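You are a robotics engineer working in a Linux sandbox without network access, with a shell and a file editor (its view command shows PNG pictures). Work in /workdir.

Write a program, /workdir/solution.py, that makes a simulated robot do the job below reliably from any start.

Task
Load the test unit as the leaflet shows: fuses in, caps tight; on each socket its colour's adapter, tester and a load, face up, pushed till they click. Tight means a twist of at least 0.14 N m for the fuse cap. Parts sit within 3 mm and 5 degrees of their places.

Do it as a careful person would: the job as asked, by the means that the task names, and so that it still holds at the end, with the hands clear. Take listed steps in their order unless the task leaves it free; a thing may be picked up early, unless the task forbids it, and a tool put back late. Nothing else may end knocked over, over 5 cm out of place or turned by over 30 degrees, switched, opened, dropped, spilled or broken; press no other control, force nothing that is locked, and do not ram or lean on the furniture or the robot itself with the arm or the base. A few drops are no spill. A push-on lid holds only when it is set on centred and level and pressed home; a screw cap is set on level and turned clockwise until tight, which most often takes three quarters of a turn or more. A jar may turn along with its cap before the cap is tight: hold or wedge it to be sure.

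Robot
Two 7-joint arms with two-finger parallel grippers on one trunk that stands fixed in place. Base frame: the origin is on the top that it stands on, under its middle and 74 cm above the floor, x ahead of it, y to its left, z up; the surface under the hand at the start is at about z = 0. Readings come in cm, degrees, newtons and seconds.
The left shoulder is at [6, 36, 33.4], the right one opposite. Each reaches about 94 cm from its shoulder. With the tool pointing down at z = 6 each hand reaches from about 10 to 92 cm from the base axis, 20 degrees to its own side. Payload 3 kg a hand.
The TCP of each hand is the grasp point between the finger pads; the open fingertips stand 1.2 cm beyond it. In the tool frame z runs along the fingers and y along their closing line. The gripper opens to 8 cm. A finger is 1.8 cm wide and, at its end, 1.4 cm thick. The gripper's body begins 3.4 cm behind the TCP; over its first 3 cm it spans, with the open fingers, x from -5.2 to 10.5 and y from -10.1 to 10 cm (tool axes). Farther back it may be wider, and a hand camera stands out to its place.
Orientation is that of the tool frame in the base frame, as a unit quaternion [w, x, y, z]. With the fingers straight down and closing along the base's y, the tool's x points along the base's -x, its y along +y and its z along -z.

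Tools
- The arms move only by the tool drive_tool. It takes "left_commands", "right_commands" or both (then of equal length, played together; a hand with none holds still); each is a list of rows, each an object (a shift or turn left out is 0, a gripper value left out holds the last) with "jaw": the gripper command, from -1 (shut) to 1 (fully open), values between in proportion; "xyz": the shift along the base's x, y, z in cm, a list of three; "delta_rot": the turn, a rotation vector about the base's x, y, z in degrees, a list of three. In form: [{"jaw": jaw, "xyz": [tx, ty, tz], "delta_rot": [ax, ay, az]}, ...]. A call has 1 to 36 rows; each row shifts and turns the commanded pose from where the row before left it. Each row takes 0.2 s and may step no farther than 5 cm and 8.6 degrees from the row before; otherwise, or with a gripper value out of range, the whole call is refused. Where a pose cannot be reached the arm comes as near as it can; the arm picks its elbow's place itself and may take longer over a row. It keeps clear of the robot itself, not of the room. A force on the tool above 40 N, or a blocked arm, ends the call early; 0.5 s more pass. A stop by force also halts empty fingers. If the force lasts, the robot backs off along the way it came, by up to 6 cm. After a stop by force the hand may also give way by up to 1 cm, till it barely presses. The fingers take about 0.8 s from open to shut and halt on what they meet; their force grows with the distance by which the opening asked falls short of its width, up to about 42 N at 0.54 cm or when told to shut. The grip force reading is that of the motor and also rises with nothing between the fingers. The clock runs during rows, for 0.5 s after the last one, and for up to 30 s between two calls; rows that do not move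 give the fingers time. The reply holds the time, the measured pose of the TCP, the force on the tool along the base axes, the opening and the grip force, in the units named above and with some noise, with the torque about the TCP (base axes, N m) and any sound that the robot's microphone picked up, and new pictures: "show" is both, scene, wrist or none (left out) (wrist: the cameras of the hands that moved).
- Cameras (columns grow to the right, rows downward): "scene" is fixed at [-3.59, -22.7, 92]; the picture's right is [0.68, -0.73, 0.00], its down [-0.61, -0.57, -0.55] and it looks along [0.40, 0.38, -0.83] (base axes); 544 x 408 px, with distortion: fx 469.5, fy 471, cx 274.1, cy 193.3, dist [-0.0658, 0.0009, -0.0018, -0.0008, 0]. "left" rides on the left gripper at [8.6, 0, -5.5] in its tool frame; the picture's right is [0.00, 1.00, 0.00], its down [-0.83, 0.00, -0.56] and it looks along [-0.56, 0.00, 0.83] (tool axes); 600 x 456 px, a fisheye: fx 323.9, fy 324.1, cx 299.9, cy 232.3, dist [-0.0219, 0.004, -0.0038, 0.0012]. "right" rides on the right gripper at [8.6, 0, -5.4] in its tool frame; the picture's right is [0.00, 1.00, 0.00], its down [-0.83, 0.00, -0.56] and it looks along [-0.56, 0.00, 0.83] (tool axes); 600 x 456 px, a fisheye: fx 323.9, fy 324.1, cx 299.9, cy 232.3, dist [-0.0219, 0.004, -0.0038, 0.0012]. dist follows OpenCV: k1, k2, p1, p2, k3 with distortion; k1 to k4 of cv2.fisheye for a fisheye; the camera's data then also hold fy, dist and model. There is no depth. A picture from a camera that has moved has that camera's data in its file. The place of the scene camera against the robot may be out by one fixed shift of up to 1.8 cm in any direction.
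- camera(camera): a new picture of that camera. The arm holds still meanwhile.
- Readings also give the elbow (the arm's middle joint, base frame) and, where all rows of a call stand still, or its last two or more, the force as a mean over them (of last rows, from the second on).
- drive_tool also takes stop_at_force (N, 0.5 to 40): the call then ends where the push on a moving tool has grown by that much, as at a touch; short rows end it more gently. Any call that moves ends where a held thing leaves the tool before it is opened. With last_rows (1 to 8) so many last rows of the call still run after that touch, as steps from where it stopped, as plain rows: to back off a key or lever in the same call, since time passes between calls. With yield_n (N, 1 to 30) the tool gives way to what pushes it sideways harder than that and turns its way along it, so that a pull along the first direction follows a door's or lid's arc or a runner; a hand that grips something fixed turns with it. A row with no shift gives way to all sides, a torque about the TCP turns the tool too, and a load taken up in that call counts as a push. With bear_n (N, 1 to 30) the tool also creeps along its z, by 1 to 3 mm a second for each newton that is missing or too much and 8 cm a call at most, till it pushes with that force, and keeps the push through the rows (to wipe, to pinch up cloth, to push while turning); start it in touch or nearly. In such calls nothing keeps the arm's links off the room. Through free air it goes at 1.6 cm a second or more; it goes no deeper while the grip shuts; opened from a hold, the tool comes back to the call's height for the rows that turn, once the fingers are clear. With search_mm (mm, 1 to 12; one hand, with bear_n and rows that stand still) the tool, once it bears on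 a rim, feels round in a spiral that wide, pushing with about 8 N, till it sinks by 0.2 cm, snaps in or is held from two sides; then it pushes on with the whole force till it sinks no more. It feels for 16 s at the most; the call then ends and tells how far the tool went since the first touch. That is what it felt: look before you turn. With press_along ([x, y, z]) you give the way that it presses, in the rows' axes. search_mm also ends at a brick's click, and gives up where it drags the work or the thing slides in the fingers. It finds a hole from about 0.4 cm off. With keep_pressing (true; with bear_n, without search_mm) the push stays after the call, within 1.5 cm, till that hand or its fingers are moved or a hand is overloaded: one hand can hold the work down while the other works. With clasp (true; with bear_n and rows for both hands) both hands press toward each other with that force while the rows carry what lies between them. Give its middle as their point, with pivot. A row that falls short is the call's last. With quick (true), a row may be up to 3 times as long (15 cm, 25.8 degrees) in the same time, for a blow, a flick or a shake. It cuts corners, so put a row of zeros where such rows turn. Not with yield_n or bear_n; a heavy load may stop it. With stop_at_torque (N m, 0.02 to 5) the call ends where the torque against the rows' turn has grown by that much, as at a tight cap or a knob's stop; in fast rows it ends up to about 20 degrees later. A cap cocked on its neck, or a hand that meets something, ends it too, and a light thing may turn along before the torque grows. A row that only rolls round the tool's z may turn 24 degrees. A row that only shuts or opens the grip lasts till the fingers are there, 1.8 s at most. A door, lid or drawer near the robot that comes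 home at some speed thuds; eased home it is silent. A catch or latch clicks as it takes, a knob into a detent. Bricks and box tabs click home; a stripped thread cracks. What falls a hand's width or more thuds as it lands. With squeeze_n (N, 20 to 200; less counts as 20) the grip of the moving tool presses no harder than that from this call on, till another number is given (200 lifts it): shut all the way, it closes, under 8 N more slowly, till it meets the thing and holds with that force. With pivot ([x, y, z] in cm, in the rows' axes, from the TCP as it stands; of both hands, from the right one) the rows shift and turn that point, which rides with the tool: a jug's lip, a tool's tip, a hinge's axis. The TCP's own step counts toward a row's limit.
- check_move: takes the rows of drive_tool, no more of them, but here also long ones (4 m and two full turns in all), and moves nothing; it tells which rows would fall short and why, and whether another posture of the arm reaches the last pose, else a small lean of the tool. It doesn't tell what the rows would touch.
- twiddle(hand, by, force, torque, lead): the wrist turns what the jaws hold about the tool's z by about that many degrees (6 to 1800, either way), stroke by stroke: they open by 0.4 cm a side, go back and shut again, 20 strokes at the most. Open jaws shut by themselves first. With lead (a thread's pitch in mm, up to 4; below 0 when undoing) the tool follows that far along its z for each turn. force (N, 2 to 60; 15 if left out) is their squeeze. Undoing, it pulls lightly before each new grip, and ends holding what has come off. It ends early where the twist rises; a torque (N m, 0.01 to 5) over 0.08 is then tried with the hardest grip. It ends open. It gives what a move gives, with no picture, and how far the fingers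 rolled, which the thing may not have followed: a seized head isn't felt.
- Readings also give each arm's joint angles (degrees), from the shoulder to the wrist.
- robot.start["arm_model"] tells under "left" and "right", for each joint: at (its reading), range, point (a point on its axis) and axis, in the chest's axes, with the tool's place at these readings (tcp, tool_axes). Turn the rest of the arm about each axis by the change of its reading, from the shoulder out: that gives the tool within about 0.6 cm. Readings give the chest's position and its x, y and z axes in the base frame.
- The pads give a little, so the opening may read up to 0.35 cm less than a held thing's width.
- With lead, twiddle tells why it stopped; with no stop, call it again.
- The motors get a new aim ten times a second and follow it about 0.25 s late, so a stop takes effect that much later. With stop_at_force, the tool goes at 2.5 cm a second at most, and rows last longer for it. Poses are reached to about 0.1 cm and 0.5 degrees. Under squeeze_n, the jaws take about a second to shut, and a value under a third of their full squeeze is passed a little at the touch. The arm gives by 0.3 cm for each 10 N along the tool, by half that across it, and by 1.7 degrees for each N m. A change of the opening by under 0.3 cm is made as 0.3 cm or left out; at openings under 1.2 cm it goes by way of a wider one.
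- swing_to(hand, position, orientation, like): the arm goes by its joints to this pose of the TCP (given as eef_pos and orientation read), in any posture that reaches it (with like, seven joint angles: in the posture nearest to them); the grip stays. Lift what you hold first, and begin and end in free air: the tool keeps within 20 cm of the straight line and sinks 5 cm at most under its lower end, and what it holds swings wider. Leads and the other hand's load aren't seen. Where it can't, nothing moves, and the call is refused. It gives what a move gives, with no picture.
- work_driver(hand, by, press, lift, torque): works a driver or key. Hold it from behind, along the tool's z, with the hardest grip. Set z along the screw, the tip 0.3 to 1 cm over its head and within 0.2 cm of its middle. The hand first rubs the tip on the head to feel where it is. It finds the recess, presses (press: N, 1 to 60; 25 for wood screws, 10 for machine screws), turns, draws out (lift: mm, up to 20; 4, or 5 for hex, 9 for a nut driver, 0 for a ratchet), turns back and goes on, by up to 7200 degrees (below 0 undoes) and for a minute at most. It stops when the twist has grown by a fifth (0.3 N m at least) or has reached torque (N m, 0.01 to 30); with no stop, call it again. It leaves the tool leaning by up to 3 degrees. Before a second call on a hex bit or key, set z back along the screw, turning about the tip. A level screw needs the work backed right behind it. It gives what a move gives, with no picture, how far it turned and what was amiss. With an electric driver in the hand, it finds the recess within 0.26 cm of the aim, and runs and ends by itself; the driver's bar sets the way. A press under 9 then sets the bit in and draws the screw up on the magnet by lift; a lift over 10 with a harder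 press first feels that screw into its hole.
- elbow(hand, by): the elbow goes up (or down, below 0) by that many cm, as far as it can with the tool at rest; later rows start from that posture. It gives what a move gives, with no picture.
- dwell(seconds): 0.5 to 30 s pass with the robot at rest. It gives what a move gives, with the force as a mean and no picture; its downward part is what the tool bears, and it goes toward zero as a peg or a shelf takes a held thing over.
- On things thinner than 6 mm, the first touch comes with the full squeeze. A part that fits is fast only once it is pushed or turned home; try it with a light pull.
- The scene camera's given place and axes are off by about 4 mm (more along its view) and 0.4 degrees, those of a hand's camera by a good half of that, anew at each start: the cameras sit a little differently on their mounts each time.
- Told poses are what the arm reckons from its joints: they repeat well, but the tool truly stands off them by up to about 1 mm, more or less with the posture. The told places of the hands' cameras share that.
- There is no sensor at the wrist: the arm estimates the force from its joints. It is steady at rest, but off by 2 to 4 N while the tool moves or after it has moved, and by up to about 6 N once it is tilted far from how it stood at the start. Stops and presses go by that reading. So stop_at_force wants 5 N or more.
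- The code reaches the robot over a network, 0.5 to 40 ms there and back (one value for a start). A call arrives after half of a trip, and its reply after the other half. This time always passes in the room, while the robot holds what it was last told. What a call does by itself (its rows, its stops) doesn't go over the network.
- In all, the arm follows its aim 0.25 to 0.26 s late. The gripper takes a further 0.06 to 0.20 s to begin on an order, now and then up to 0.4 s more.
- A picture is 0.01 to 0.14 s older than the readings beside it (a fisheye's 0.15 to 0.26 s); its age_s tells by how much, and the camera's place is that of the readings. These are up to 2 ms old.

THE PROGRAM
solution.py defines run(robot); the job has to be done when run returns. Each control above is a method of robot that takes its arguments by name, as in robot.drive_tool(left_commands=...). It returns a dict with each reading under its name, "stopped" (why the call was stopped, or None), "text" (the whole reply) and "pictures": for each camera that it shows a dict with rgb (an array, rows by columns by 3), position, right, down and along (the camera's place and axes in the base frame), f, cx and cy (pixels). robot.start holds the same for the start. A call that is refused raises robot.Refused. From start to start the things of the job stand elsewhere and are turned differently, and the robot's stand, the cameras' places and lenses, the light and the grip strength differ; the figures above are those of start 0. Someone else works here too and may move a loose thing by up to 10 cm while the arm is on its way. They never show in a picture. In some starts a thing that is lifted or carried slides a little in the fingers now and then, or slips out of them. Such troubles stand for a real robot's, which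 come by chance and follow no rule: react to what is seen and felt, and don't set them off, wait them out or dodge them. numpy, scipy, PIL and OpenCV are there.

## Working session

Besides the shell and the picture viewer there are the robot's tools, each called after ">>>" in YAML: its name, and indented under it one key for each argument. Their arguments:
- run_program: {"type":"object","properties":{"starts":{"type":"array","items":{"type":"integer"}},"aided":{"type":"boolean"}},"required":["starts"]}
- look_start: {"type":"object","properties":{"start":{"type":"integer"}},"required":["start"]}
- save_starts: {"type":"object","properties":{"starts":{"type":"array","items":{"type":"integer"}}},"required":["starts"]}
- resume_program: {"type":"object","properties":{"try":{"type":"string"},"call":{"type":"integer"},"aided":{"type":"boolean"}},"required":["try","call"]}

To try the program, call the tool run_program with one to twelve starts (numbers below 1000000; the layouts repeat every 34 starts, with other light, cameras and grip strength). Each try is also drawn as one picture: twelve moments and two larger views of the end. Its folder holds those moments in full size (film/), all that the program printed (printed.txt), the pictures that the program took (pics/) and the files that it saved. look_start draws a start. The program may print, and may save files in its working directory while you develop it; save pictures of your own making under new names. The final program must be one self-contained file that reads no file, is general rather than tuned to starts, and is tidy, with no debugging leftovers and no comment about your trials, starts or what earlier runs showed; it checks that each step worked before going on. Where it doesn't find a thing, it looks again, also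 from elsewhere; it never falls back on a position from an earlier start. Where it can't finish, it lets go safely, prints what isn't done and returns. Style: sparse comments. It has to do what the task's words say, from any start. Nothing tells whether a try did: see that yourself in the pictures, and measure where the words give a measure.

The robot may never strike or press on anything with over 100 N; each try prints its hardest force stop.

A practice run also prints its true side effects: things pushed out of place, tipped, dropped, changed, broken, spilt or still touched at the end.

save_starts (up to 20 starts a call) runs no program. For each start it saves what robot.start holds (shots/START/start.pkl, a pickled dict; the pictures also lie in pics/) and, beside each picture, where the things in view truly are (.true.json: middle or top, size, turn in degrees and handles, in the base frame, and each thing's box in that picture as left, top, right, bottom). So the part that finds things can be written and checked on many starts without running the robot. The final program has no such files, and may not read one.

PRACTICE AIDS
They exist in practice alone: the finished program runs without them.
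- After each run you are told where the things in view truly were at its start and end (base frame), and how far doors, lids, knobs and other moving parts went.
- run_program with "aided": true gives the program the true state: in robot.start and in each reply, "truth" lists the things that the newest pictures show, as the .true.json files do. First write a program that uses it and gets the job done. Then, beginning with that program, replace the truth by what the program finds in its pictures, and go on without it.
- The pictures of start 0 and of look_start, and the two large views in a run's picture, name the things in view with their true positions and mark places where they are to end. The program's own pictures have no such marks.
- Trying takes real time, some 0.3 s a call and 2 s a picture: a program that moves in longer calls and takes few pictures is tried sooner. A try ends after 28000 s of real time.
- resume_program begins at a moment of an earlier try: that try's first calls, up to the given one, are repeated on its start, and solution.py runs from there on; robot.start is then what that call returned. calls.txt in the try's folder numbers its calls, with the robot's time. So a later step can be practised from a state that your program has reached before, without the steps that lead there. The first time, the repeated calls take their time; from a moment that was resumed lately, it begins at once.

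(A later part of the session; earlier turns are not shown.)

```bash
cd /workdir; ls; ls src; wc -l src/*.py; cat devtail.py; cat full.py; cat mk.py
```

```text
__pycache__
a.txt
b.txt
ba.pkl
ba.py
base.py
base2.py
built.py
cal.pkl
det
devtail.py
dist.py
e1.py
e2.py
e3.py
fa.npy
fb.npy
fitunit.py
full.py
ik2.py
kin.py
kin2.py
ld.py
lst.py
m2.py
meas.py
mk.py
pics
runs
shots
solution.py
src
start0
t1.py
t10.py
t11.py
t12.py
t13.py
t14.py
t15.py
t16.py
t17.py
t2.py
t3.py
t4.py
t5.py
t6.py
t6c.py
t7.py
t8.py
t9.py
tools.py
unitfit.pkl
v
vis.py
a_head.py
b_view.py
c_shape.py
d_parts.py
e_room.py
m_arm.py
n_plan.py
p_job.py
   92 src/a_head.py
  136 src/b_view.py
  156 src/c_shape.py
  158 src/d_parts.py
  108 src/e_room.py
  107 src/m_arm.py
  158 src/n_plan.py
  348 src/p_job.py
 1263 total


import pickle as _pk, time as _tm
np.set_printoptions(precision=2, suppress=True, linewidth=220)
class Recorder:
    def __init__(s, robot):
        s.r = robot; s.start = robot.start; s.Refused = robot.Refused; s.f = open('rec.pkl', 'wb'); s.n = 0; s.last = robot.start; s.t0 = _tm.time()
        s.put('start', {}, robot.start)
    def put(s, name, k, reply):
        d = dict(reply)
        if d.get('pictures'):
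            d['pictures'] = {c: dict(p, rgb=cv2.imencode('.png', p['rgb'], [cv2.IMWRITE_PNG_COMPRESSION, 1])[1]) for c, p in d['pictures'].items()}
        _pk.dump((name, k, d), s.f); s.f.flush()
    def __getattr__(s, name):
        def call(**k):
            s.n += 1
            try: reply = getattr(s.r, name)(**k)
            except s.r.Refused as e:
                s.put(name, k, {'refused': str(e)}); print('   REFUSED', name, e); raise
            s.put(name, k, reply)
            if 'time' in reply: s.last = reply
            odd = [l[:220] for l in reply.get('text', '').split('\n') if 'out of reach' in l or (l.startswith('stopped') and 'asked' not in l) or (l.startswith('heard') and 'snap' not in l)]
            if odd and name != 'check_move': print('   [%d] t=%s' % (s.n, reply.get('time')), odd)
            return reply
        return call

trace=[]; REC=[None]; LOG=open('log.txt','w') if __name__!='built' else None
def _f(a):
    if isinstance(a,(float,np.floating)): return '%.2f'%a
    if isinstance(a,(np.ndarray,list,tuple)): return '['+' '.join(('%.2f'%x).rstrip('0').rstrip('.') for x in np.ravel(a))+']'
    return str(a)
def note(*a):
    r=REC[0]; LOG.write('%d %.0f '%(r.n,r.last.get('time',0))+' '.join(map(_f,a))+'\n'); LOG.flush()
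_print=print
def print(*a):
    _print(*a); note('PRINT',*a)
_run=run
def run(robot):
    REC[0]=Recorder(robot); t0=_tm.process_time()
    try: main(REC[0])
    finally: print('end t=%s cpu=%.0f calls=%d'%(REC[0].last.get('time'),_tm.process_time()-t0,REC[0].n))
main=_run
import sys,glob
src=''.join(open(f).read() for f in sorted(glob.glob('/workdir/src/*.py')))
if sys.argv[1]=='final': out=''.join(l for l in src.splitlines(True) if '#DBG' not in l).rstrip()+'\n'
else: out=src+open('/workdir/devtail.py').read()+'\n'+open('/workdir/'+sys.argv[1]).read()
open('/workdir/solution.py','w').write(out); compile(out,'solution.py','exec'); print(len(out.split('\n')),'lines')
```

```bash
cd /workdir; cat src/p_job.py
```

```text
# Camera places in the unit's frame, with the hand's yaw and pitch.
SURVEY = [(-5, -30, 32, 30, 20), (-22, -28, 32, 15, 24), (-22, -9, 32, 0, 24), (-5, -14, 27, 65, 12),
          (-5, -6, 32, 0, 20), (-5, 14, 27, -65, 12), (-22, 9, 32, 0, 24), (-22, 28, 32, -15, 24),
          (-5, 30, 32, -30, 20)]
SURVEY_SHIFTS = ((0, 0, 0), (2, 5, 1), (-3, -5, 1))
PROBES = ((0, 0), (0.18, 0), (-0.18, 0), (0, 0.18), (0, -0.18))
RESTS_ON = {"cap": "fuse", "tester": "adapter", "load": "tester"}
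TRIES = 5


class Job:
    def __init__(self, robot):
        self.robot, self.arms = robot, [Arm(robot, side) for side in ("left", "right")]
        self.arm = self.room = self.plan = self.held = self.hold = None
        self.surveys, self.stale, self.doubted = 0, False, []

    def check(self, stopped):
        """Whether a touch that was asked for ended the move. Any other stop is a failure."""
        if self.held and ("left the tool" in (stopped or "") or self.arm.read("grip_width") < 0.5):
            lost, self.held, self.stale = self.held, None, True
            raise Failed(f"the {lost} slipped out")
        if stopped and "asked" not in stopped:
            raise Failed(f"the arm stopped: {stopped[:60]}")
        return bool(stopped)

    def go(self, *poses, **options):
        return self.check(self.arm.move(*poses, **options))

    def travel(self, goal, **options):
        points = hand_points(8.0 if options.get("opening") == 8 else 5.0)[::2]
        if self.held:
            points = np.vstack([points, Frame.tool(self.hold).local(self.held.points)])
        self.go(*(self.plan.route(goal, points) if self.plan else self.arm.arc(self.arm.pose, goal)), **options)

    def rise(self):
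        if self.arm.pose[2] < CARRY - 1:
            self.go(*descent(self.arm.pose)[1::-1])

    def shut(self, squeeze):
        self.check(self.arm.send([{"jaw": -1}], squeeze_n=squeeze))
        return self.arm.read("grip_width")

    def let_go(self, by=1.0):
        self.held = None
        self.check(self.arm.send([{"jaw": min(8, self.arm.read("grip_width") + by) / 4 - 1}]))

    def locate(self):
        """Finds the unit, takes the arm that is nearest to it and parks the other."""
        score, unit = find_unit([View(picture) for picture in self.robot.start["pictures"].values()])
        for bearing in (40, 15, -10):
            if score > 0.2:
                break
            for arm in self.arms:
                arm.stand_by(bearing, 20)
            scene = View(self.robot.camera(camera="scene")["pictures"]["scene"])
            score, unit = find_unit([scene] + [arm.look() for arm in self.arms])
        note("unit", score, unit.origin)  #DBG
        if score <= 0.2:
            raise Failed("the test unit was not found")
        self.arm, idle = sorted(self.arms, key=lambda arm: np.linalg.norm(arm.shoulder - unit.origin))
        idle.stand_by(35)
        self.arm.stand_by()
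        for _ in SURVEY_SHIFTS:
            views = self.look_round(unit)
            found, mount, support = calibrate(views, unit)
            note("cal", found.origin, found.yaw, support)  #DBG
            if support > 0.35:
                break
        else:
            raise Failed("the test unit could not be measured")
        for view in views:
            view.camera = view.told @ mount
        self.arm.mount, self.room = mount, Room(found, self.arms)
        self.plan = Planner(self.arm, self.room)
        self.take_stock(views)

    def look_round(self, unit):
        views, shift = [], SURVEY_SHIFTS[self.surveys % len(SURVEY_SHIFTS)]
        self.surveys += 1
        for *place, yaw, pitch in SURVEY:
            angles = unit.yaw + yaw, pitch, 0
            pose = np.r_[unit(np.add(place, shift)) - Frame.tool((0, 0, 0, *angles))(CAMERA_IN_TOOL), angles]
            if self.arm.reaches(pose):
                self.travel(pose, opening=8, rest=1)
                views.append(self.arm.look())
        return views

    def take_stock(self, views=None):
        """Finds the parts that are not fitted yet; where some are missing, it looks again from other places."""
        room = self.room
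        for _ in SURVEY_SHIFTS:
            views = views or self.look_round(room.unit)
            wanted = collections.Counter((kind, COLOURS[channel] if kind in ("adapter", "tester") else None)
                                         for kind in KINDS for channel in range(4) if (kind, channel) not in room.fitted)
            corners = room.unit.origin[:2] + ((-42, -45), (22, 45))
            found = [part for sort in wanted for part in find_parts(views, *sort, *corners)]
            room.loose = []
            for part in sorted(found, key=lambda part: -part.score):
                if part.score > 0.52 and wanted[part.kind, part.colour] and room.has_place_for(part):
                    wanted[part.kind, part.colour] -= 1
                    room.loose.append(part.settled(room.unit.yaw))
            room.map_clutter(views)
            views, self.stale = None, False
            note("stock", len(room.loose), dict(+wanted))  #DBG
            if not wanted.total():
                return

    def pick(self, part, home):
        """Takes a loose part, and tells whether it can be fitted as it is held."""
        for _ in range(8):
            grip = self.plan.grip(part, home, 45)
            if not grip:
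                raise Failed(f"no room to take the {part}")
            pose = tool_at(part.frame, grip.hold)
            if self.arm.can_follow(self.arm.arc(self.arm.pose, hover(pose))[3::4] + descent(pose)[1:]):
                break
            note("unreachable", pose)  #DBG
            self.plan.avoid.append(pose)
        else:
            raise Failed(f"the {part} is out of reach")
        note("pick", part, self.room.unit.local(part.middle)[:2], grip.cost, grip.hold, grip.opening, grip.direct)  #DBG
        self.travel(hover(pose), opening=grip.opening)
        self.come_down(raised(pose, LOOK_HEIGHT), pose, 12)
        frame, support = fit_flat(part.shape, [self.arm.look()], part.frame, (0.3, 0.3, 0.07, 3), (12, 7, 4, 3, 2))
        note("low", support, part.frame.local(frame.origin), frame.yaw - part.frame.yaw)  #DBG
        if support > 0.42:
            part.frame = frame if part.nose else Frame(frame.origin, part.frame.axes)
        elif all(np.linalg.norm(part.middle - place) > 0.7 for place in self.doubted):
            self.doubted.append(part.middle)
            self.stale = True
            raise Failed(f"the {part} is not where it was")
        pose = tool_at(part.frame, grip.hold)
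        self.go(raised(pose, LOOK_HEIGHT - 0.3))
        self.come_down(pose, pose, 9)
        x, _, z = part.frame.local(self.arm.frame.origin)
        width, least = self.shut(part.squeeze), 2 * part.size[1][1]
        note("shut", width, x, z)  #DBG
        if not least - 0.35 < width < grip.opening - 0.2:
            self.stale = True
            self.let_go(grip.opening - width)
            raise Failed(f"the {part} was missed")
        yaw = 90 * round(grip.hold[3] / 90) if part.nose else 0
        self.held, self.hold = part, np.array([x, 0, z, yaw, grip.hold[4], 0])
        self.room.loose.remove(part)
        self.rise()
        return grip.direct and width < least + 0.25

    def come_down(self, pose, grasp, force):
        if self.go(pose, stop_at_force=force, rest=1) and self.arm.frame.origin[2] > pose[2] + 0.3:
            self.plan.avoid.append(grasp)
            self.stale = True
            raise Failed("something is in the hand's way")

    def put_down(self, home):
        """Stands the held part on a free place, from where it can be taken for its home."""
        part, opening = self.held, round(min(8, self.arm.read("grip_width") + 1.2), 1)
        spot = self.plan.spot(part, self.hold, opening, home)
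        if not spot:
            raise Failed(f"no free place for the {part}")
        self.travel(hover(tool_at(spot, self.hold)), rest=1)
        self.feel_hold(self.arm.look())
        pose = tool_at(spot, self.hold)
        note("put", part, self.room.unit.local(spot.origin)[:2], spot.yaw)  #DBG
        self.go(raised(pose, LOOK_HEIGHT), raised(pose, 1.2))
        self.go(raised(pose, -0.1), step=0.2, stop_at_force=6)
        self.let_go(1.2)
        part.frame = spot
        self.room.loose.append(part)
        self.rise()

    def feel_hold(self, view):
        """Measures how the part sits between the fingers, and returns how far that is from what was thought."""
        def hold(step):
            return self.hold + (step[0], 0, step[1], 0, step[2], 0)

        tool = view.camera.inverse() @ view.tool
        step, support = fit(self.held.shape, [view], lambda step, _: tool @ Frame.tool(hold(step)).inverse(),
                            (0.2, 0.15, 3), (20, 12, 7, 4, 3, 2), 1)
        note("hand", support, step)  #DBG
        if support > 0.35:
            self.hold = hold(step)
        return step

    def sight(self, kind, channel, mark, pitch):
        """Looks down at a point of a channel. Returns the view and the part's home as this view shows it."""
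        unit, height = self.room.unit, 12.5 if KINDS[kind].nose else 16
        x, _, z = Frame.tool((0, 0, height, 0, pitch, 0))(CAMERA_IN_TOOL)
        x = min(5.5, mark - x - (z - 5) * math.tan(math.radians(27 - pitch)))
        self.travel(tool_at(unit, (x, CHANNEL_Y[channel], height, 0, pitch, 0)), rest=1)
        view, near = self.arm.look(), range(max(0, channel - 1), min(4, channel + 2))
        seen, support = fit_flat(unit_shape(near), [view], unit, (0.15, 0.15, 0.1, 0.3), (8, 4, 3, 2))
        shift = unit.inverse() @ self.plan.home(kind, channel)
        note("sight", support, (unit @ shift).local((seen @ shift).origin), seen.yaw - unit.yaw)  #DBG
        return view, (seen if support > 0.4 else unit) @ shift

    def aim(self, part, channel):
        """The held part's home, measured in the same picture as the part itself."""
        below = self.room.fitted.get((RESTS_ON.get(part.kind), channel)) if part.nose else None
        mark = self.room.unit.local(below.middle)[0] if below else 2 if part.nose else 4.2
        view, home = self.sight(part.kind, channel, mark, self.hold[4])
        self.feel_hold(view)
        if below:
            port = Frame((below.size[0][0], 0, 0))
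            seen, support = fit_flat(below.shape, [view], home @ port.inverse(), (0.15, 0.1, 0.04, 1), (8, 4, 3, 2))
            note("below", support, home.local((seen @ port).origin), seen.yaw - home.yaw)  #DBG
            if support > 0.4:
                home = seen @ port
        return home

    def push(self, part, home, approach=True):
        """Brings the held part home along its way in, and tells whether it got there. If not, it backs out."""
        depth, beyond, force, slack = {"fuse": (2.3, -0.55, 7, 1.2), "cap": (1.8, 0.15, 7, 0.3)}.get(
            part.kind, (part.nose, 0.9, 24, 0.3))
        way = home.axes[:, 0] if part.nose else -home.axes[:, 2]
        goal = tool_at(home, self.hold)

        def at(distance):
            return goal + np.r_[way * distance, 0, 0, 0]

        start = at(-depth - 0.6)
        if approach:
            self.go(raised(start, self.arm.pose[2] - start[2]), raised(start, 2.5))
            self.come_down(start, start, 10)
        self.go(at(beyond), step=0.2, stop_at_force=force)
        reached = (self.arm.frame.origin - goal[:3]) @ way
        note("push", part, home.local(self.arm.frame.origin) - self.hold[:3], self.arm.read("wrist_force"), self.arm.reply.get("heard"))  #DBG
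        if part.nose and "heard" not in self.arm.reply and reached > 0.3 - depth:
            self.go(at(reached + 0.5), step=0.15, stop_at_force=10)
            reached = (self.arm.frame.origin - goal[:3]) @ way
            note("again", reached, self.arm.read("wrist_force"), self.arm.reply.get("heard"))  #DBG
        self.go(at(reached if reached > -slack else -depth - 0.6))
        return reached > -slack

    def screw(self, home):
        """Turns the cap clockwise, stroke by stroke, until two strokes running end against a rising twist."""
        upright, tight = tool_at(home, (0, 0, 2.25, 38, 0, 0)), 0
        self.go(upright - (0, 0, 0, 38, 0, 0))
        for _ in range(24):
            self.go(upright, spin=20)
            self.shut(30)
            stopped = self.go(upright - (0, 0, 0, 76, 0, 0), spin=6 if tight else 13, stop_at_torque=0.25)
            twist = self.arm.read("moment")[2]
            trace.append("%d%s%.2f" % (upright[3] - self.arm.frame.yaw + 180 * np.sign(self.arm.frame.yaw), "!" if stopped else ":", twist))  #DBG
            tight = tight + 1 if stopped or twist > 0.27 else 0
            self.let_go()
            if tight == 2:
                break
        self.go(upright - (0, 0, 0, 38, 0, 0), spin=20)
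        note("screw", " ".join(trace)); trace.clear()  #DBG
        return tight == 2

    def inspect(self, part, channel, pitch):
        """How far a fitted part is seen to lie from its home, or None if it is not seen there."""
        shape = Shape().prism(circle(0.48), 2, 2.5, 3.75, "any", (None, "solid")) if part.kind == "fuse" else part.shape
        mark = self.room.unit.local(self.plan.home(part.kind, channel)(part.centre))[0]
        view, home = self.sight(part.kind, channel, mark, pitch)
        home = home @ Frame((0, 0, -0.47 * (part.kind == "cap")))
        spread = (0.4, 0.1, 0.05, 1) if part.nose else (0.03, 0.05, 0.4, 1)
        part.frame, support = fit_flat(shape, [view], home, spread, (10, 6, 4, 3, 2))
        note("seen", support, home.local(part.frame.origin))  #DBG
        return np.linalg.norm(part.frame.origin - home.origin) if support > 0.3 else None

    def fit_part(self, part, channel):
        home = self.plan.home(part.kind, channel)
        for other in self.plan.blockers(part, home):
            self.pick(other, None)
            self.put_down(None)
        for _ in range(3):
            if self.pick(part, home):
                break
            self.put_down(home)
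        else:
            raise Failed(f"no good grip on the {part}")
        for first, second in PROBES:
            home = self.aim(part, channel) @ Frame((0, second, first) if part.nose else (first, second, 0))
            if self.push(part, home):
                break
            self.rise()
        else:
            raise Failed(f"the {part} does not go in")
        self.let_go()
        self.stale = True
        if part.kind == "cap":
            self.screw(home)
        self.rise()
        self.inspect(part, channel, self.hold[4])
        self.room.fitted[part.kind, channel], self.stale = part, False

    def choose(self, kind, channels):
        """The part and the channel that are easiest to do next."""
        pairs = [(len(self.plan.blockers(part, self.plan.home(kind, channel))), channel, part)
                 for channel in channels for part in self.room.loose
                 if part.kind == kind and part.colour in (None, COLOURS[channel])]
        if not pairs:
            self.stale = True
            raise Failed(f"no {kind} was found")
        pairs.sort(key=lambda pair: pair[:2])
        best, limit = pairs[0], 5
        for pair in pairs:
            grip = self.plan.grip(pair[2], self.plan.home(kind, pair[1]), limit - 3 * pair[0])
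            if grip:
                best, limit = pair, grip.cost + 3 * pair[0] - 0.5
        return best[2], best[1]

    def fit_all(self, kind):
        tries = {channel: 0 for channel in range(4)
                 if kind not in RESTS_ON or (RESTS_ON[kind], channel) in self.room.fitted}
        while tries:
            channels = [channel for channel in tries if tries[channel] == min(tries.values())]
            channel = channels[0]
            try:
                self.recover()
                part, channel = self.choose(kind, channels)
                self.fit_part(part, channel)
                del tries[channel]
            except (Failed, self.robot.Refused) as why:
                print(f"{COLOURS[channel]} channel, {kind}: {why}")
                tries[channel] += 1
                if tries[channel] == TRIES:
                    del tries[channel]

    def recover(self):
        """Gets the hand up and empty, and the list of loose parts up to date."""
        self.rise()
        if self.held:
            self.put_down(None)
        if self.stale:
            self.take_stock()

    def finish(self):
        if self.room:
            self.stale = False
            self.recover()
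            self.travel(tool_at(self.room.unit, (-5, 0, 30, 0, 0, 0)))


def run(robot):
    job = Job(robot)
    try:
        job.locate()
        for kind in KINDS:
            job.fit_all(kind)
    except (Failed, robot.Refused) as why:
        print("Stopped:", why)
    job.finish()
    left = [f"{kind} of the {COLOURS[channel]} channel" for kind in KINDS for channel in range(4)
            if not job.room or (kind, channel) not in job.room.fitted]
    print("Not done: " + ", ".join(left) if left else "The test unit is loaded.")
```

```bash
cd /workdir; cat src/a_head.py src/m_arm.py src/n_plan.py
```

```text
"""Loads the adapter test unit: fuses, caps, adapters, testers and loads, in that order.

Lengths are in cm and angles in degrees. A tool pose is (x, y, z, yaw, pitch, bank). With all angles
0 the fingers point down and close along y; pitch leans the wrist away from the hand's camera, bank to the side.
"""
import collections
import functools
import itertools
import math

import cv2
import numpy as np
from scipy import ndimage
from scipy.spatial.transform import Rotation, Slerp

COLOURS = ("red", "yellow", "green", "blue")
HUES = {"red": (357, 14), "yellow": (48, 13), "green": (135, 35), "blue": (222, 20), "gold": (41, 12)}
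DOWN = np.diag([-1.0, 1.0, -1.0])
CAMERA_IN_TOOL = np.array([8.6, 0.0, -5.45])
WRIST = 21.0

# The unit's frame lies on the table, under the middle of the row of socket faces; x points into it.
CHANNEL_Y = (11.25, 3.75, -3.75, -11.25)
PORT_Z = 3.18
HOLDER_X = 4.7
HOLDER_Z = 6.48


class Failed(Exception):
    pass


def turn(axis, degrees):
    c, s = math.cos(math.radians(degrees)), math.sin(math.radians(degrees))
    return np.array({"x": [[1, 0, 0], [0, c, -s], [0, s, c]], "y": [[c, 0, s], [0, 1, 0], [-s, 0, c]],
                     "z": [[c, -s, 0], [s, c, 0], [0, 0, 1]]}[axis])


def wrap(degrees, period=360):
    return (degrees + period / 2) % period - period / 2


def ramp(value, low, high):
    return np.clip((value - low) / (high - low), 0, 1)


def unit_vector(v):
    return v / (np.linalg.norm(v, axis=-1, keepdims=True) + 1e-12)


def grid(*axes):
    return np.stack(np.meshgrid(*axes, indexing="ij"), -1)


class Frame:
    """A rigid pose; calling it maps local points to the parent's axes."""

    def __init__(self, origin=(0, 0, 0), axes=np.eye(3)):
        self.origin, self.axes = np.array(origin, float), np.array(axes, float)

    @staticmethod
    def flat(x, y, z=0.0, yaw=0.0):
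        return Frame((x, y, z), turn("z", yaw))

    @staticmethod
    def tool(pose):
        return Frame(pose[:3], turn("z", pose[3]) @ turn("y", pose[4]) @ turn("x", pose[5]) @ DOWN)

    def __call__(self, points):
        return np.asarray(points) @ self.axes.T + self.origin

    def __matmul__(self, other):
        return Frame(self(other.origin), self.axes @ other.axes)

    def inverse(self):
        return Frame(-self.origin @ self.axes, self.axes.T)

    def local(self, points):
        return (np.asarray(points) - self.origin) @ self.axes

    def nudged(self, step):
        return self @ Frame(step[:3], Rotation.from_rotvec(step[3:6], degrees=True).as_matrix())

    @property
    def yaw(self):
        return np.degrees(np.arctan2(self.axes[1, 0], self.axes[0, 0]))

    @property
    def tilt(self):
        return np.degrees(np.arccos(np.clip(self.axes[2, 2], -1, 1)))


class Arm:
    """One arm. Rows are steps from the commanded pose, so that pose is kept here as `aim`."""

    def __init__(self, robot, side):
        self.robot, self.side, self.reply = robot, side, robot.start
        model = robot.start["arm_model"][side]
        self.shoulder = np.add(model["point"][0], robot.start["chest position"])
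        low, high = model["range"][6]
        self.mid_roll, self.half_roll = -np.sign(model["axis"][0][2]) * (low + high) / 2, (high - low) / 2
        self.aim = self.frame
        self.mount = Frame()

    def read(self, name):
        return self.reply[f"{self.side}_{name}"]

    @property
    def frame(self):
        w, x, y, z = self.read("orientation")
        return Frame(self.read("eef_pos"), Rotation.from_quat([x, y, z, w]).as_matrix())

    @property
    def pose(self):
        return np.r_[self.aim.origin, Rotation.from_matrix(self.aim.axes @ DOWN).as_euler("ZYX", degrees=True)]

    def look(self):
        picture = self.robot.camera(camera=self.side)["pictures"][self.side]
        view = View(picture, self.read("grip_width"), self.mount)
        view.tool = self.frame
        return view

    def polar(self, pose):
        """The pose with the wrist's radius and bearing from the shoulder for x and y, and the wrist's roll for yaw."""
        x, y, _ = Frame.tool(pose)((0, 0, -WRIST)) - self.shoulder
        bearing = math.degrees(math.atan2(y, x))
        return math.hypot(x, y), bearing, pose[2], wrap(pose[3] - bearing - self.mid_roll) + self.mid_roll, *pose[4:]

    def reaches(self, pose):
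        """A quick estimate, from how far the forearm's end is from the shoulder."""
        tool = Frame.tool(pose)
        span = tool((0, 0, -WRIST)) - self.shoulder
        along, roll = span @ tool.axes[:, 2], pose[3] - math.degrees(math.atan2(span[1], span[0]))
        distance = math.hypot(along, math.sqrt(max(0, span @ span - along ** 2)) - 8.8)
        return 21.3 < distance < 70 and abs(wrap(roll - self.mid_roll)) < self.half_roll - 10

    def arc(self, start, goal):
        """Poses that take the wrist round the shoulder, which keeps it out of the arm's dead zone."""
        poses = []
        for radius, bearing, z, roll, *lean in np.linspace(self.polar(start), self.polar(goal), 25)[1:]:
            wrist = Frame.tool((*self.shoulder + radius * turn("z", bearing)[:, 0], bearing + roll, *lean))
            poses.append(np.array([*wrist((0, 0, WRIST))[:2], z, bearing + roll, *lean]))
        return poses

    def rows(self, poses, step=4.8, spin=8.4):
        """Evenly filled rows along the polyline through the poses."""
        frames = [self.aim] + [Frame.tool(pose) for pose in poses]
        places = np.array([f.origin for f in frames])
        turns = Rotation.from_matrix([f.axes for f in frames])
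        cost = np.maximum(np.linalg.norm(np.diff(places, axis=0), axis=1) / step,
                          np.degrees((turns[1:] * turns[:-1].inv()).magnitude()) / spin)
        clock = np.r_[0, np.cumsum(np.where(cost > 1.2, np.ceil(cost), cost + 1e-6))]
        ticks = np.linspace(0, clock[-1], int(np.ceil(clock[-1] - 1e-3)) + 1 + (clock[-1] <= 1e-3))
        places = np.transpose([np.interp(ticks, clock, c) for c in places.T])
        turns = Slerp(clock, turns)(ticks)
        steps = zip(np.diff(places, axis=0), (turns[1:] * turns[:-1].inv()).as_rotvec(degrees=True))
        return [{"xyz": shift.tolist(), "delta_rot": angles.tolist()} for shift, angles in steps]

    def can_follow(self, poses):
        rows = self.rows(poses, 15, 25)
        reply = self.robot.check_move(**{f"{self.side}_commands": rows[:36]})
        return "every row is in reach" in reply["text"]

    def send(self, rows, **options):
        """Plays the rows and returns why they ended early, or None."""
        for first in range(0, len(rows), 36):
            start, chunk = self.aim, rows[first:first + 36]
            self.reply = self.robot.drive_tool(**{f"{self.side}_commands": chunk}, **options)
            for row in chunk:
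                spin = Rotation.from_rotvec(row.get("delta_rot", (0, 0, 0)), degrees=True).as_matrix()
                self.aim = Frame(self.aim.origin + row.get("xyz", 0), spin @ self.aim.axes)
            stopped = self.reply["stopped"] or ("out of reach" if "out of reach" in self.reply["text"] else None)
            if stopped and "stop_at_force" in options and "now the measured" not in stopped:
                way = unit_vector(self.aim.origin - start.origin)
                self.aim = Frame(start.origin + way * ((self.frame.origin - start.origin) @ way), start.axes)
            elif stopped or "bear_n" in options:
                self.aim = self.frame
            if stopped:
                return stopped
        return None

    def move(self, *poses, step=4.8, spin=8.4, opening=None, rest=0, **options):
        if spin > 8.4 and np.linalg.norm(self.aim.axes[:, 2] - Frame.tool(poses[-1]).axes[:, 2]) > 1e-4:
            spin = 8.4  # only a pure roll may be faster
        rows = self.rows(poses, step, spin) + [{}] * rest
        if opening is not None:
            rows[0]["jaw"] = opening / 4 - 1
        return self.send(rows, **options)

    def stand_by(self, bearing=None, pitch=0):
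        """Draws the hand up and in; with a bearing, it then swings that far out to its own side."""
        radius, now, *_ = self.polar(self.pose)
        way = [np.r_[self.shoulder[:2] + min(radius, 42) * turn("z", now)[:2, 0], 35, 0, 0, 0]]
        if bearing is not None:
            place = self.shoulder[:2] + 36 * turn("z", bearing * np.sign(self.shoulder[1]))[:2, 0]
            way += self.arc(way[0], np.r_[place, 38, 0, pitch, 0])
        self.move(*way, rest=1)


# hold: the tool's pose in the part's axes. direct: whether the part can be fitted when it is held so.
Grip = collections.namedtuple("Grip", "cost hold opening direct")
CARRY = 13.0
LOOK_HEIGHT = 3.6
RELAY_COST = 5.0


def tool_at(frame, hold):
    return np.r_[frame(hold[:3]), frame.yaw + hold[3], hold[4:]]


def raised(pose, by):
    return pose + (0, 0, by, 0, 0, 0)


def hover(pose):
    """The pose at carrying height from which the hand comes down; it leans back with the tool."""
    low = raised(pose, LOOK_HEIGHT)
    axis = Frame.tool(pose).axes[:, 2]
    return low + np.r_[axis * max(0, CARRY - low[2]) / axis[2], 0, 0, 0]


def descent(pose):
    return [hover(pose), raised(pose, LOOK_HEIGHT), pose]


@functools.cache
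def grip_options(kind):
    """The ways to take a part that stands on the table, simplest first. Plugs may be taken askew or end to end."""
    (low, high), nose, (x, _, z), _ = KINDS[kind]
    middle, length = (low[0] + nose) / 2, nose - low[0]
    if nose:
        turns = [(x + shift, yaw, high[1] + abs(wrap(yaw, 180)) / 45, 0.7 * abs(shift) + abs(wrap(yaw, 180)) / 20)
                 for yaw in (0, -20, 20, 160, 180, 200) for shift in (0, -0.8, 0.7, 1.4)]
        turns += [(middle, yaw + skew, length / 2 + abs(skew) / 50, 1.5 + abs(skew) / 15)
                  for yaw in (-90, 90) for skew in (0, -15, 15)]
    else:
        turns = [(shift, yaw, high[1], abs(yaw) / 300 + 2 * abs(shift))
                 for yaw in range(-180, 180, 15) for shift in ((0, -0.5) if abs(yaw) < 20 else (0,))]
    stances = [(lift, 0, gap, 0) for lift in (0, 0.5, 1.0) for gap in (0.75, 0.4)]
    stances += [(lift, 0, *fingers) for lift in (0, 0.5) for fingers in ((0.5, 0.3), (0.5, -0.3), (0.2, 0)) if nose]
    stances += [(0, bank, 0.7, 0) for bank in (-15, 15) if kind != "fuse"]
    options = []
    for (x, yaw, half, cost), pitch, (lift, bank, gap, side) in itertools.product(
            turns, (0, 8, 15, 25, 35, 45, 55, 65, -15), stances):
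        opening = min(8, round(2 * (half + gap), 1))
        floor = low[2] + 0.2 - Frame.tool((0, 0, 0, 0, pitch, bank))(hand_points(opening))[:, 2].min()
        hold = np.array([x, side, max(z + lift, floor), yaw, pitch, bank], float)
        if hold[2] < high[2] + 0.65:
            cost += abs(pitch) / 40 + abs(bank) / 10 + 1.5 * lift + abs(side)
            options.append(Grip(cost, hold, opening, not bank and not (nose and yaw)))
    return sorted(options, key=lambda grip: grip.cost)


class Planner:
    """Chooses grips, places to put things down and ways for one arm."""

    def __init__(self, arm, room):
        self.arm, self.room, self.avoid = arm, room, []

    def reaches(self, pose):
        return all(self.arm.reaches(one) for one in descent(pose) + [raised(hover(pose), 7)])

    def home(self, kind, channel):
        """The frame of a part that is fitted; a cap's before it is screwed down."""
        x, z = {"fuse": (HOLDER_X, 4.2), "cap": (HOLDER_X, 6.3), "adapter": (0, PORT_Z), "tester": (-5.0, PORT_Z),
                "load": (-10.55, PORT_Z)}[kind]
        return self.room.unit @ Frame((x, CHANNEL_Y[channel], z))

    def fits(self, part, grip, home):
        """Whether the part can be brought home in this grip."""
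        x, _, z, _, pitch, _ = grip.hold
        if abs(pitch) > 35 or z > part.grip[2] + 0.55:
            return False
        pose, back = (tool_at(home @ Frame((-by, 0, 0)), (x, 0, z, 0, pitch, 0)) for by in (0, part.nose + 0.7))
        if not all(self.arm.reaches(one) for one in (pose, back, raised(back, 9))):
            return False
        points = Frame.tool(pose)(hand_points(grip.opening))
        others = [other for other in self.room.fitted.values() if part.nose or other.kind == "cap"]
        return self.room.gaps(points[points[:, 2] > pose[2] + 0.5], others).min() > 0.4

    def grip(self, part, home, limit=np.inf):
        """The cheapest grip, or None. It costs more if the part has to be put down and taken anew."""
        best, fits = None, {}
        near = [other for other in self.room.parts if np.linalg.norm(other.middle - part.middle) < 18]
        for grip in grip_options(part.kind):
            if grip.cost >= limit:
                break
            key = tuple(grip.hold[::2])
            if grip.direct and key not in fits:
                fits[key] = home is None or self.fits(part, grip, home)
            pose, direct = tool_at(part.frame, grip.hold), grip.direct and fits[key]
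            cost = grip.cost + RELAY_COST * (home is not None and not direct)
            cost += sum(8 for bad in self.avoid if (abs(wrap(pose - bad)) < (0.5, 0.5, 0.3, 12, 7, 7)).all())
            if cost >= limit or not self.arm.reaches(pose):
                continue
            cost += self.risk(pose, grip.opening, near, limit - cost)
            if cost < limit and self.reaches(pose):
                best, limit = grip._replace(cost=cost, direct=direct), cost
        return best

    def risk(self, pose, opening, parts, limit=np.inf):
        points = hand_points(opening)
        rough = risk(self.room.gaps(Frame.tool(pose)(points[::7]), []))
        if rough > limit:
            return rough
        gaps = self.room.gaps(Frame.tool(pose)(points), parts)
        gaps[0] = min(gaps[0], self.room.clearance(Frame.tool(hover(pose))(points[::3])).min() - 0.1)
        return risk(gaps)

    def blockers(self, part, home):
        """The loose parts that would be in the way, or shut in, once this one is fitted."""
        if not part.nose:
            return []
        half = part.size[1][1] + 3.2
        lane = home(grid(np.linspace(part.size[0][0] - 4, 0, 12), np.linspace(-half, half, 12), [1 - PORT_Z]))
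        return [other for other in self.room.loose
                if other is not part and other.distance(lane.reshape(-1, 3)).min() < 0]

    def spot(self, part, hold, opening, home):
        """A bare place to put the held part, from where it can be taken well; with no home, one off the lanes."""
        room = self.room
        local = grid(np.arange(-32, 3, 1.5), np.arange(-33, 34, 1.5), [1.2]).reshape(-1, 3)
        places = room.unit(local)
        space = np.min([room.clearance(places)] + [other.distance(places) for other in room.parts], 0)
        space = np.minimum(space, 2 * ndimage.map_coordinates(room.bare, room.cells(places)[:2], order=1) - 2)
        costs = 20 * np.exp(-space / 2.5) + np.linalg.norm(local[:, :2] - (-12, 0), axis=1) / 8
        costs += 0.2 * (32 - np.linalg.norm(places[:, :2] - self.arm.shoulder[:2], axis=1)).clip(0)
        in_lanes = (local[:, 0] > -22.5) & (abs(local[:, 1]) < 19.5)
        allowed = (space > (4 if part.nose else 2.5)) & ~(in_lanes & (home is None))
        best, limit = None, 25
        for rank, index in enumerate(sorted(np.flatnonzero(allowed), key=lambda index: costs[index])):
            if limit < costs[index] + 2 + rank / 4:
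                break
            for yaw in (0, -30, 30, -60, 60, -90, 90):
                frame = Frame.flat(*places[index, :2], -part.size[0][2], room.unit.yaw + yaw)
                frame = frame @ Frame((-part.centre[0], 0, 0))
                pose, cost = tool_at(frame, hold), costs[index] + abs(yaw) / 30
                if cost + 1 < limit and self.reaches(pose):
                    cost += self.risk(pose, opening, room.parts, limit - cost)
                    again = self.grip(Part(part.kind, part.colour, frame), home, min(limit - cost, RELAY_COST))
                    if again:
                        best, limit = frame, cost + again.cost
        return best

    def route(self, goal, points):
        """The lowest way to a pose over the table on which these points of the hand keep clear."""
        ways = []
        for height in (CARRY, 20, 28, 37):
            ends = [raised(pose, max(0, height - pose[2])) for pose in (self.arm.pose, goal)]
            way = [ends[0], *self.arm.arc(*ends)]
            gaps = [self.room.clearance(Frame.tool(pose)(points)).min() for pose in way]
            ways.append((min(gaps), way + [goal]))
            if min(gaps) > min(2.0, gaps[0] - 0.2, gaps[-1] - 0.2):
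                return way + [goal]
        return max(ways, key=lambda way: way[0])[1]
```

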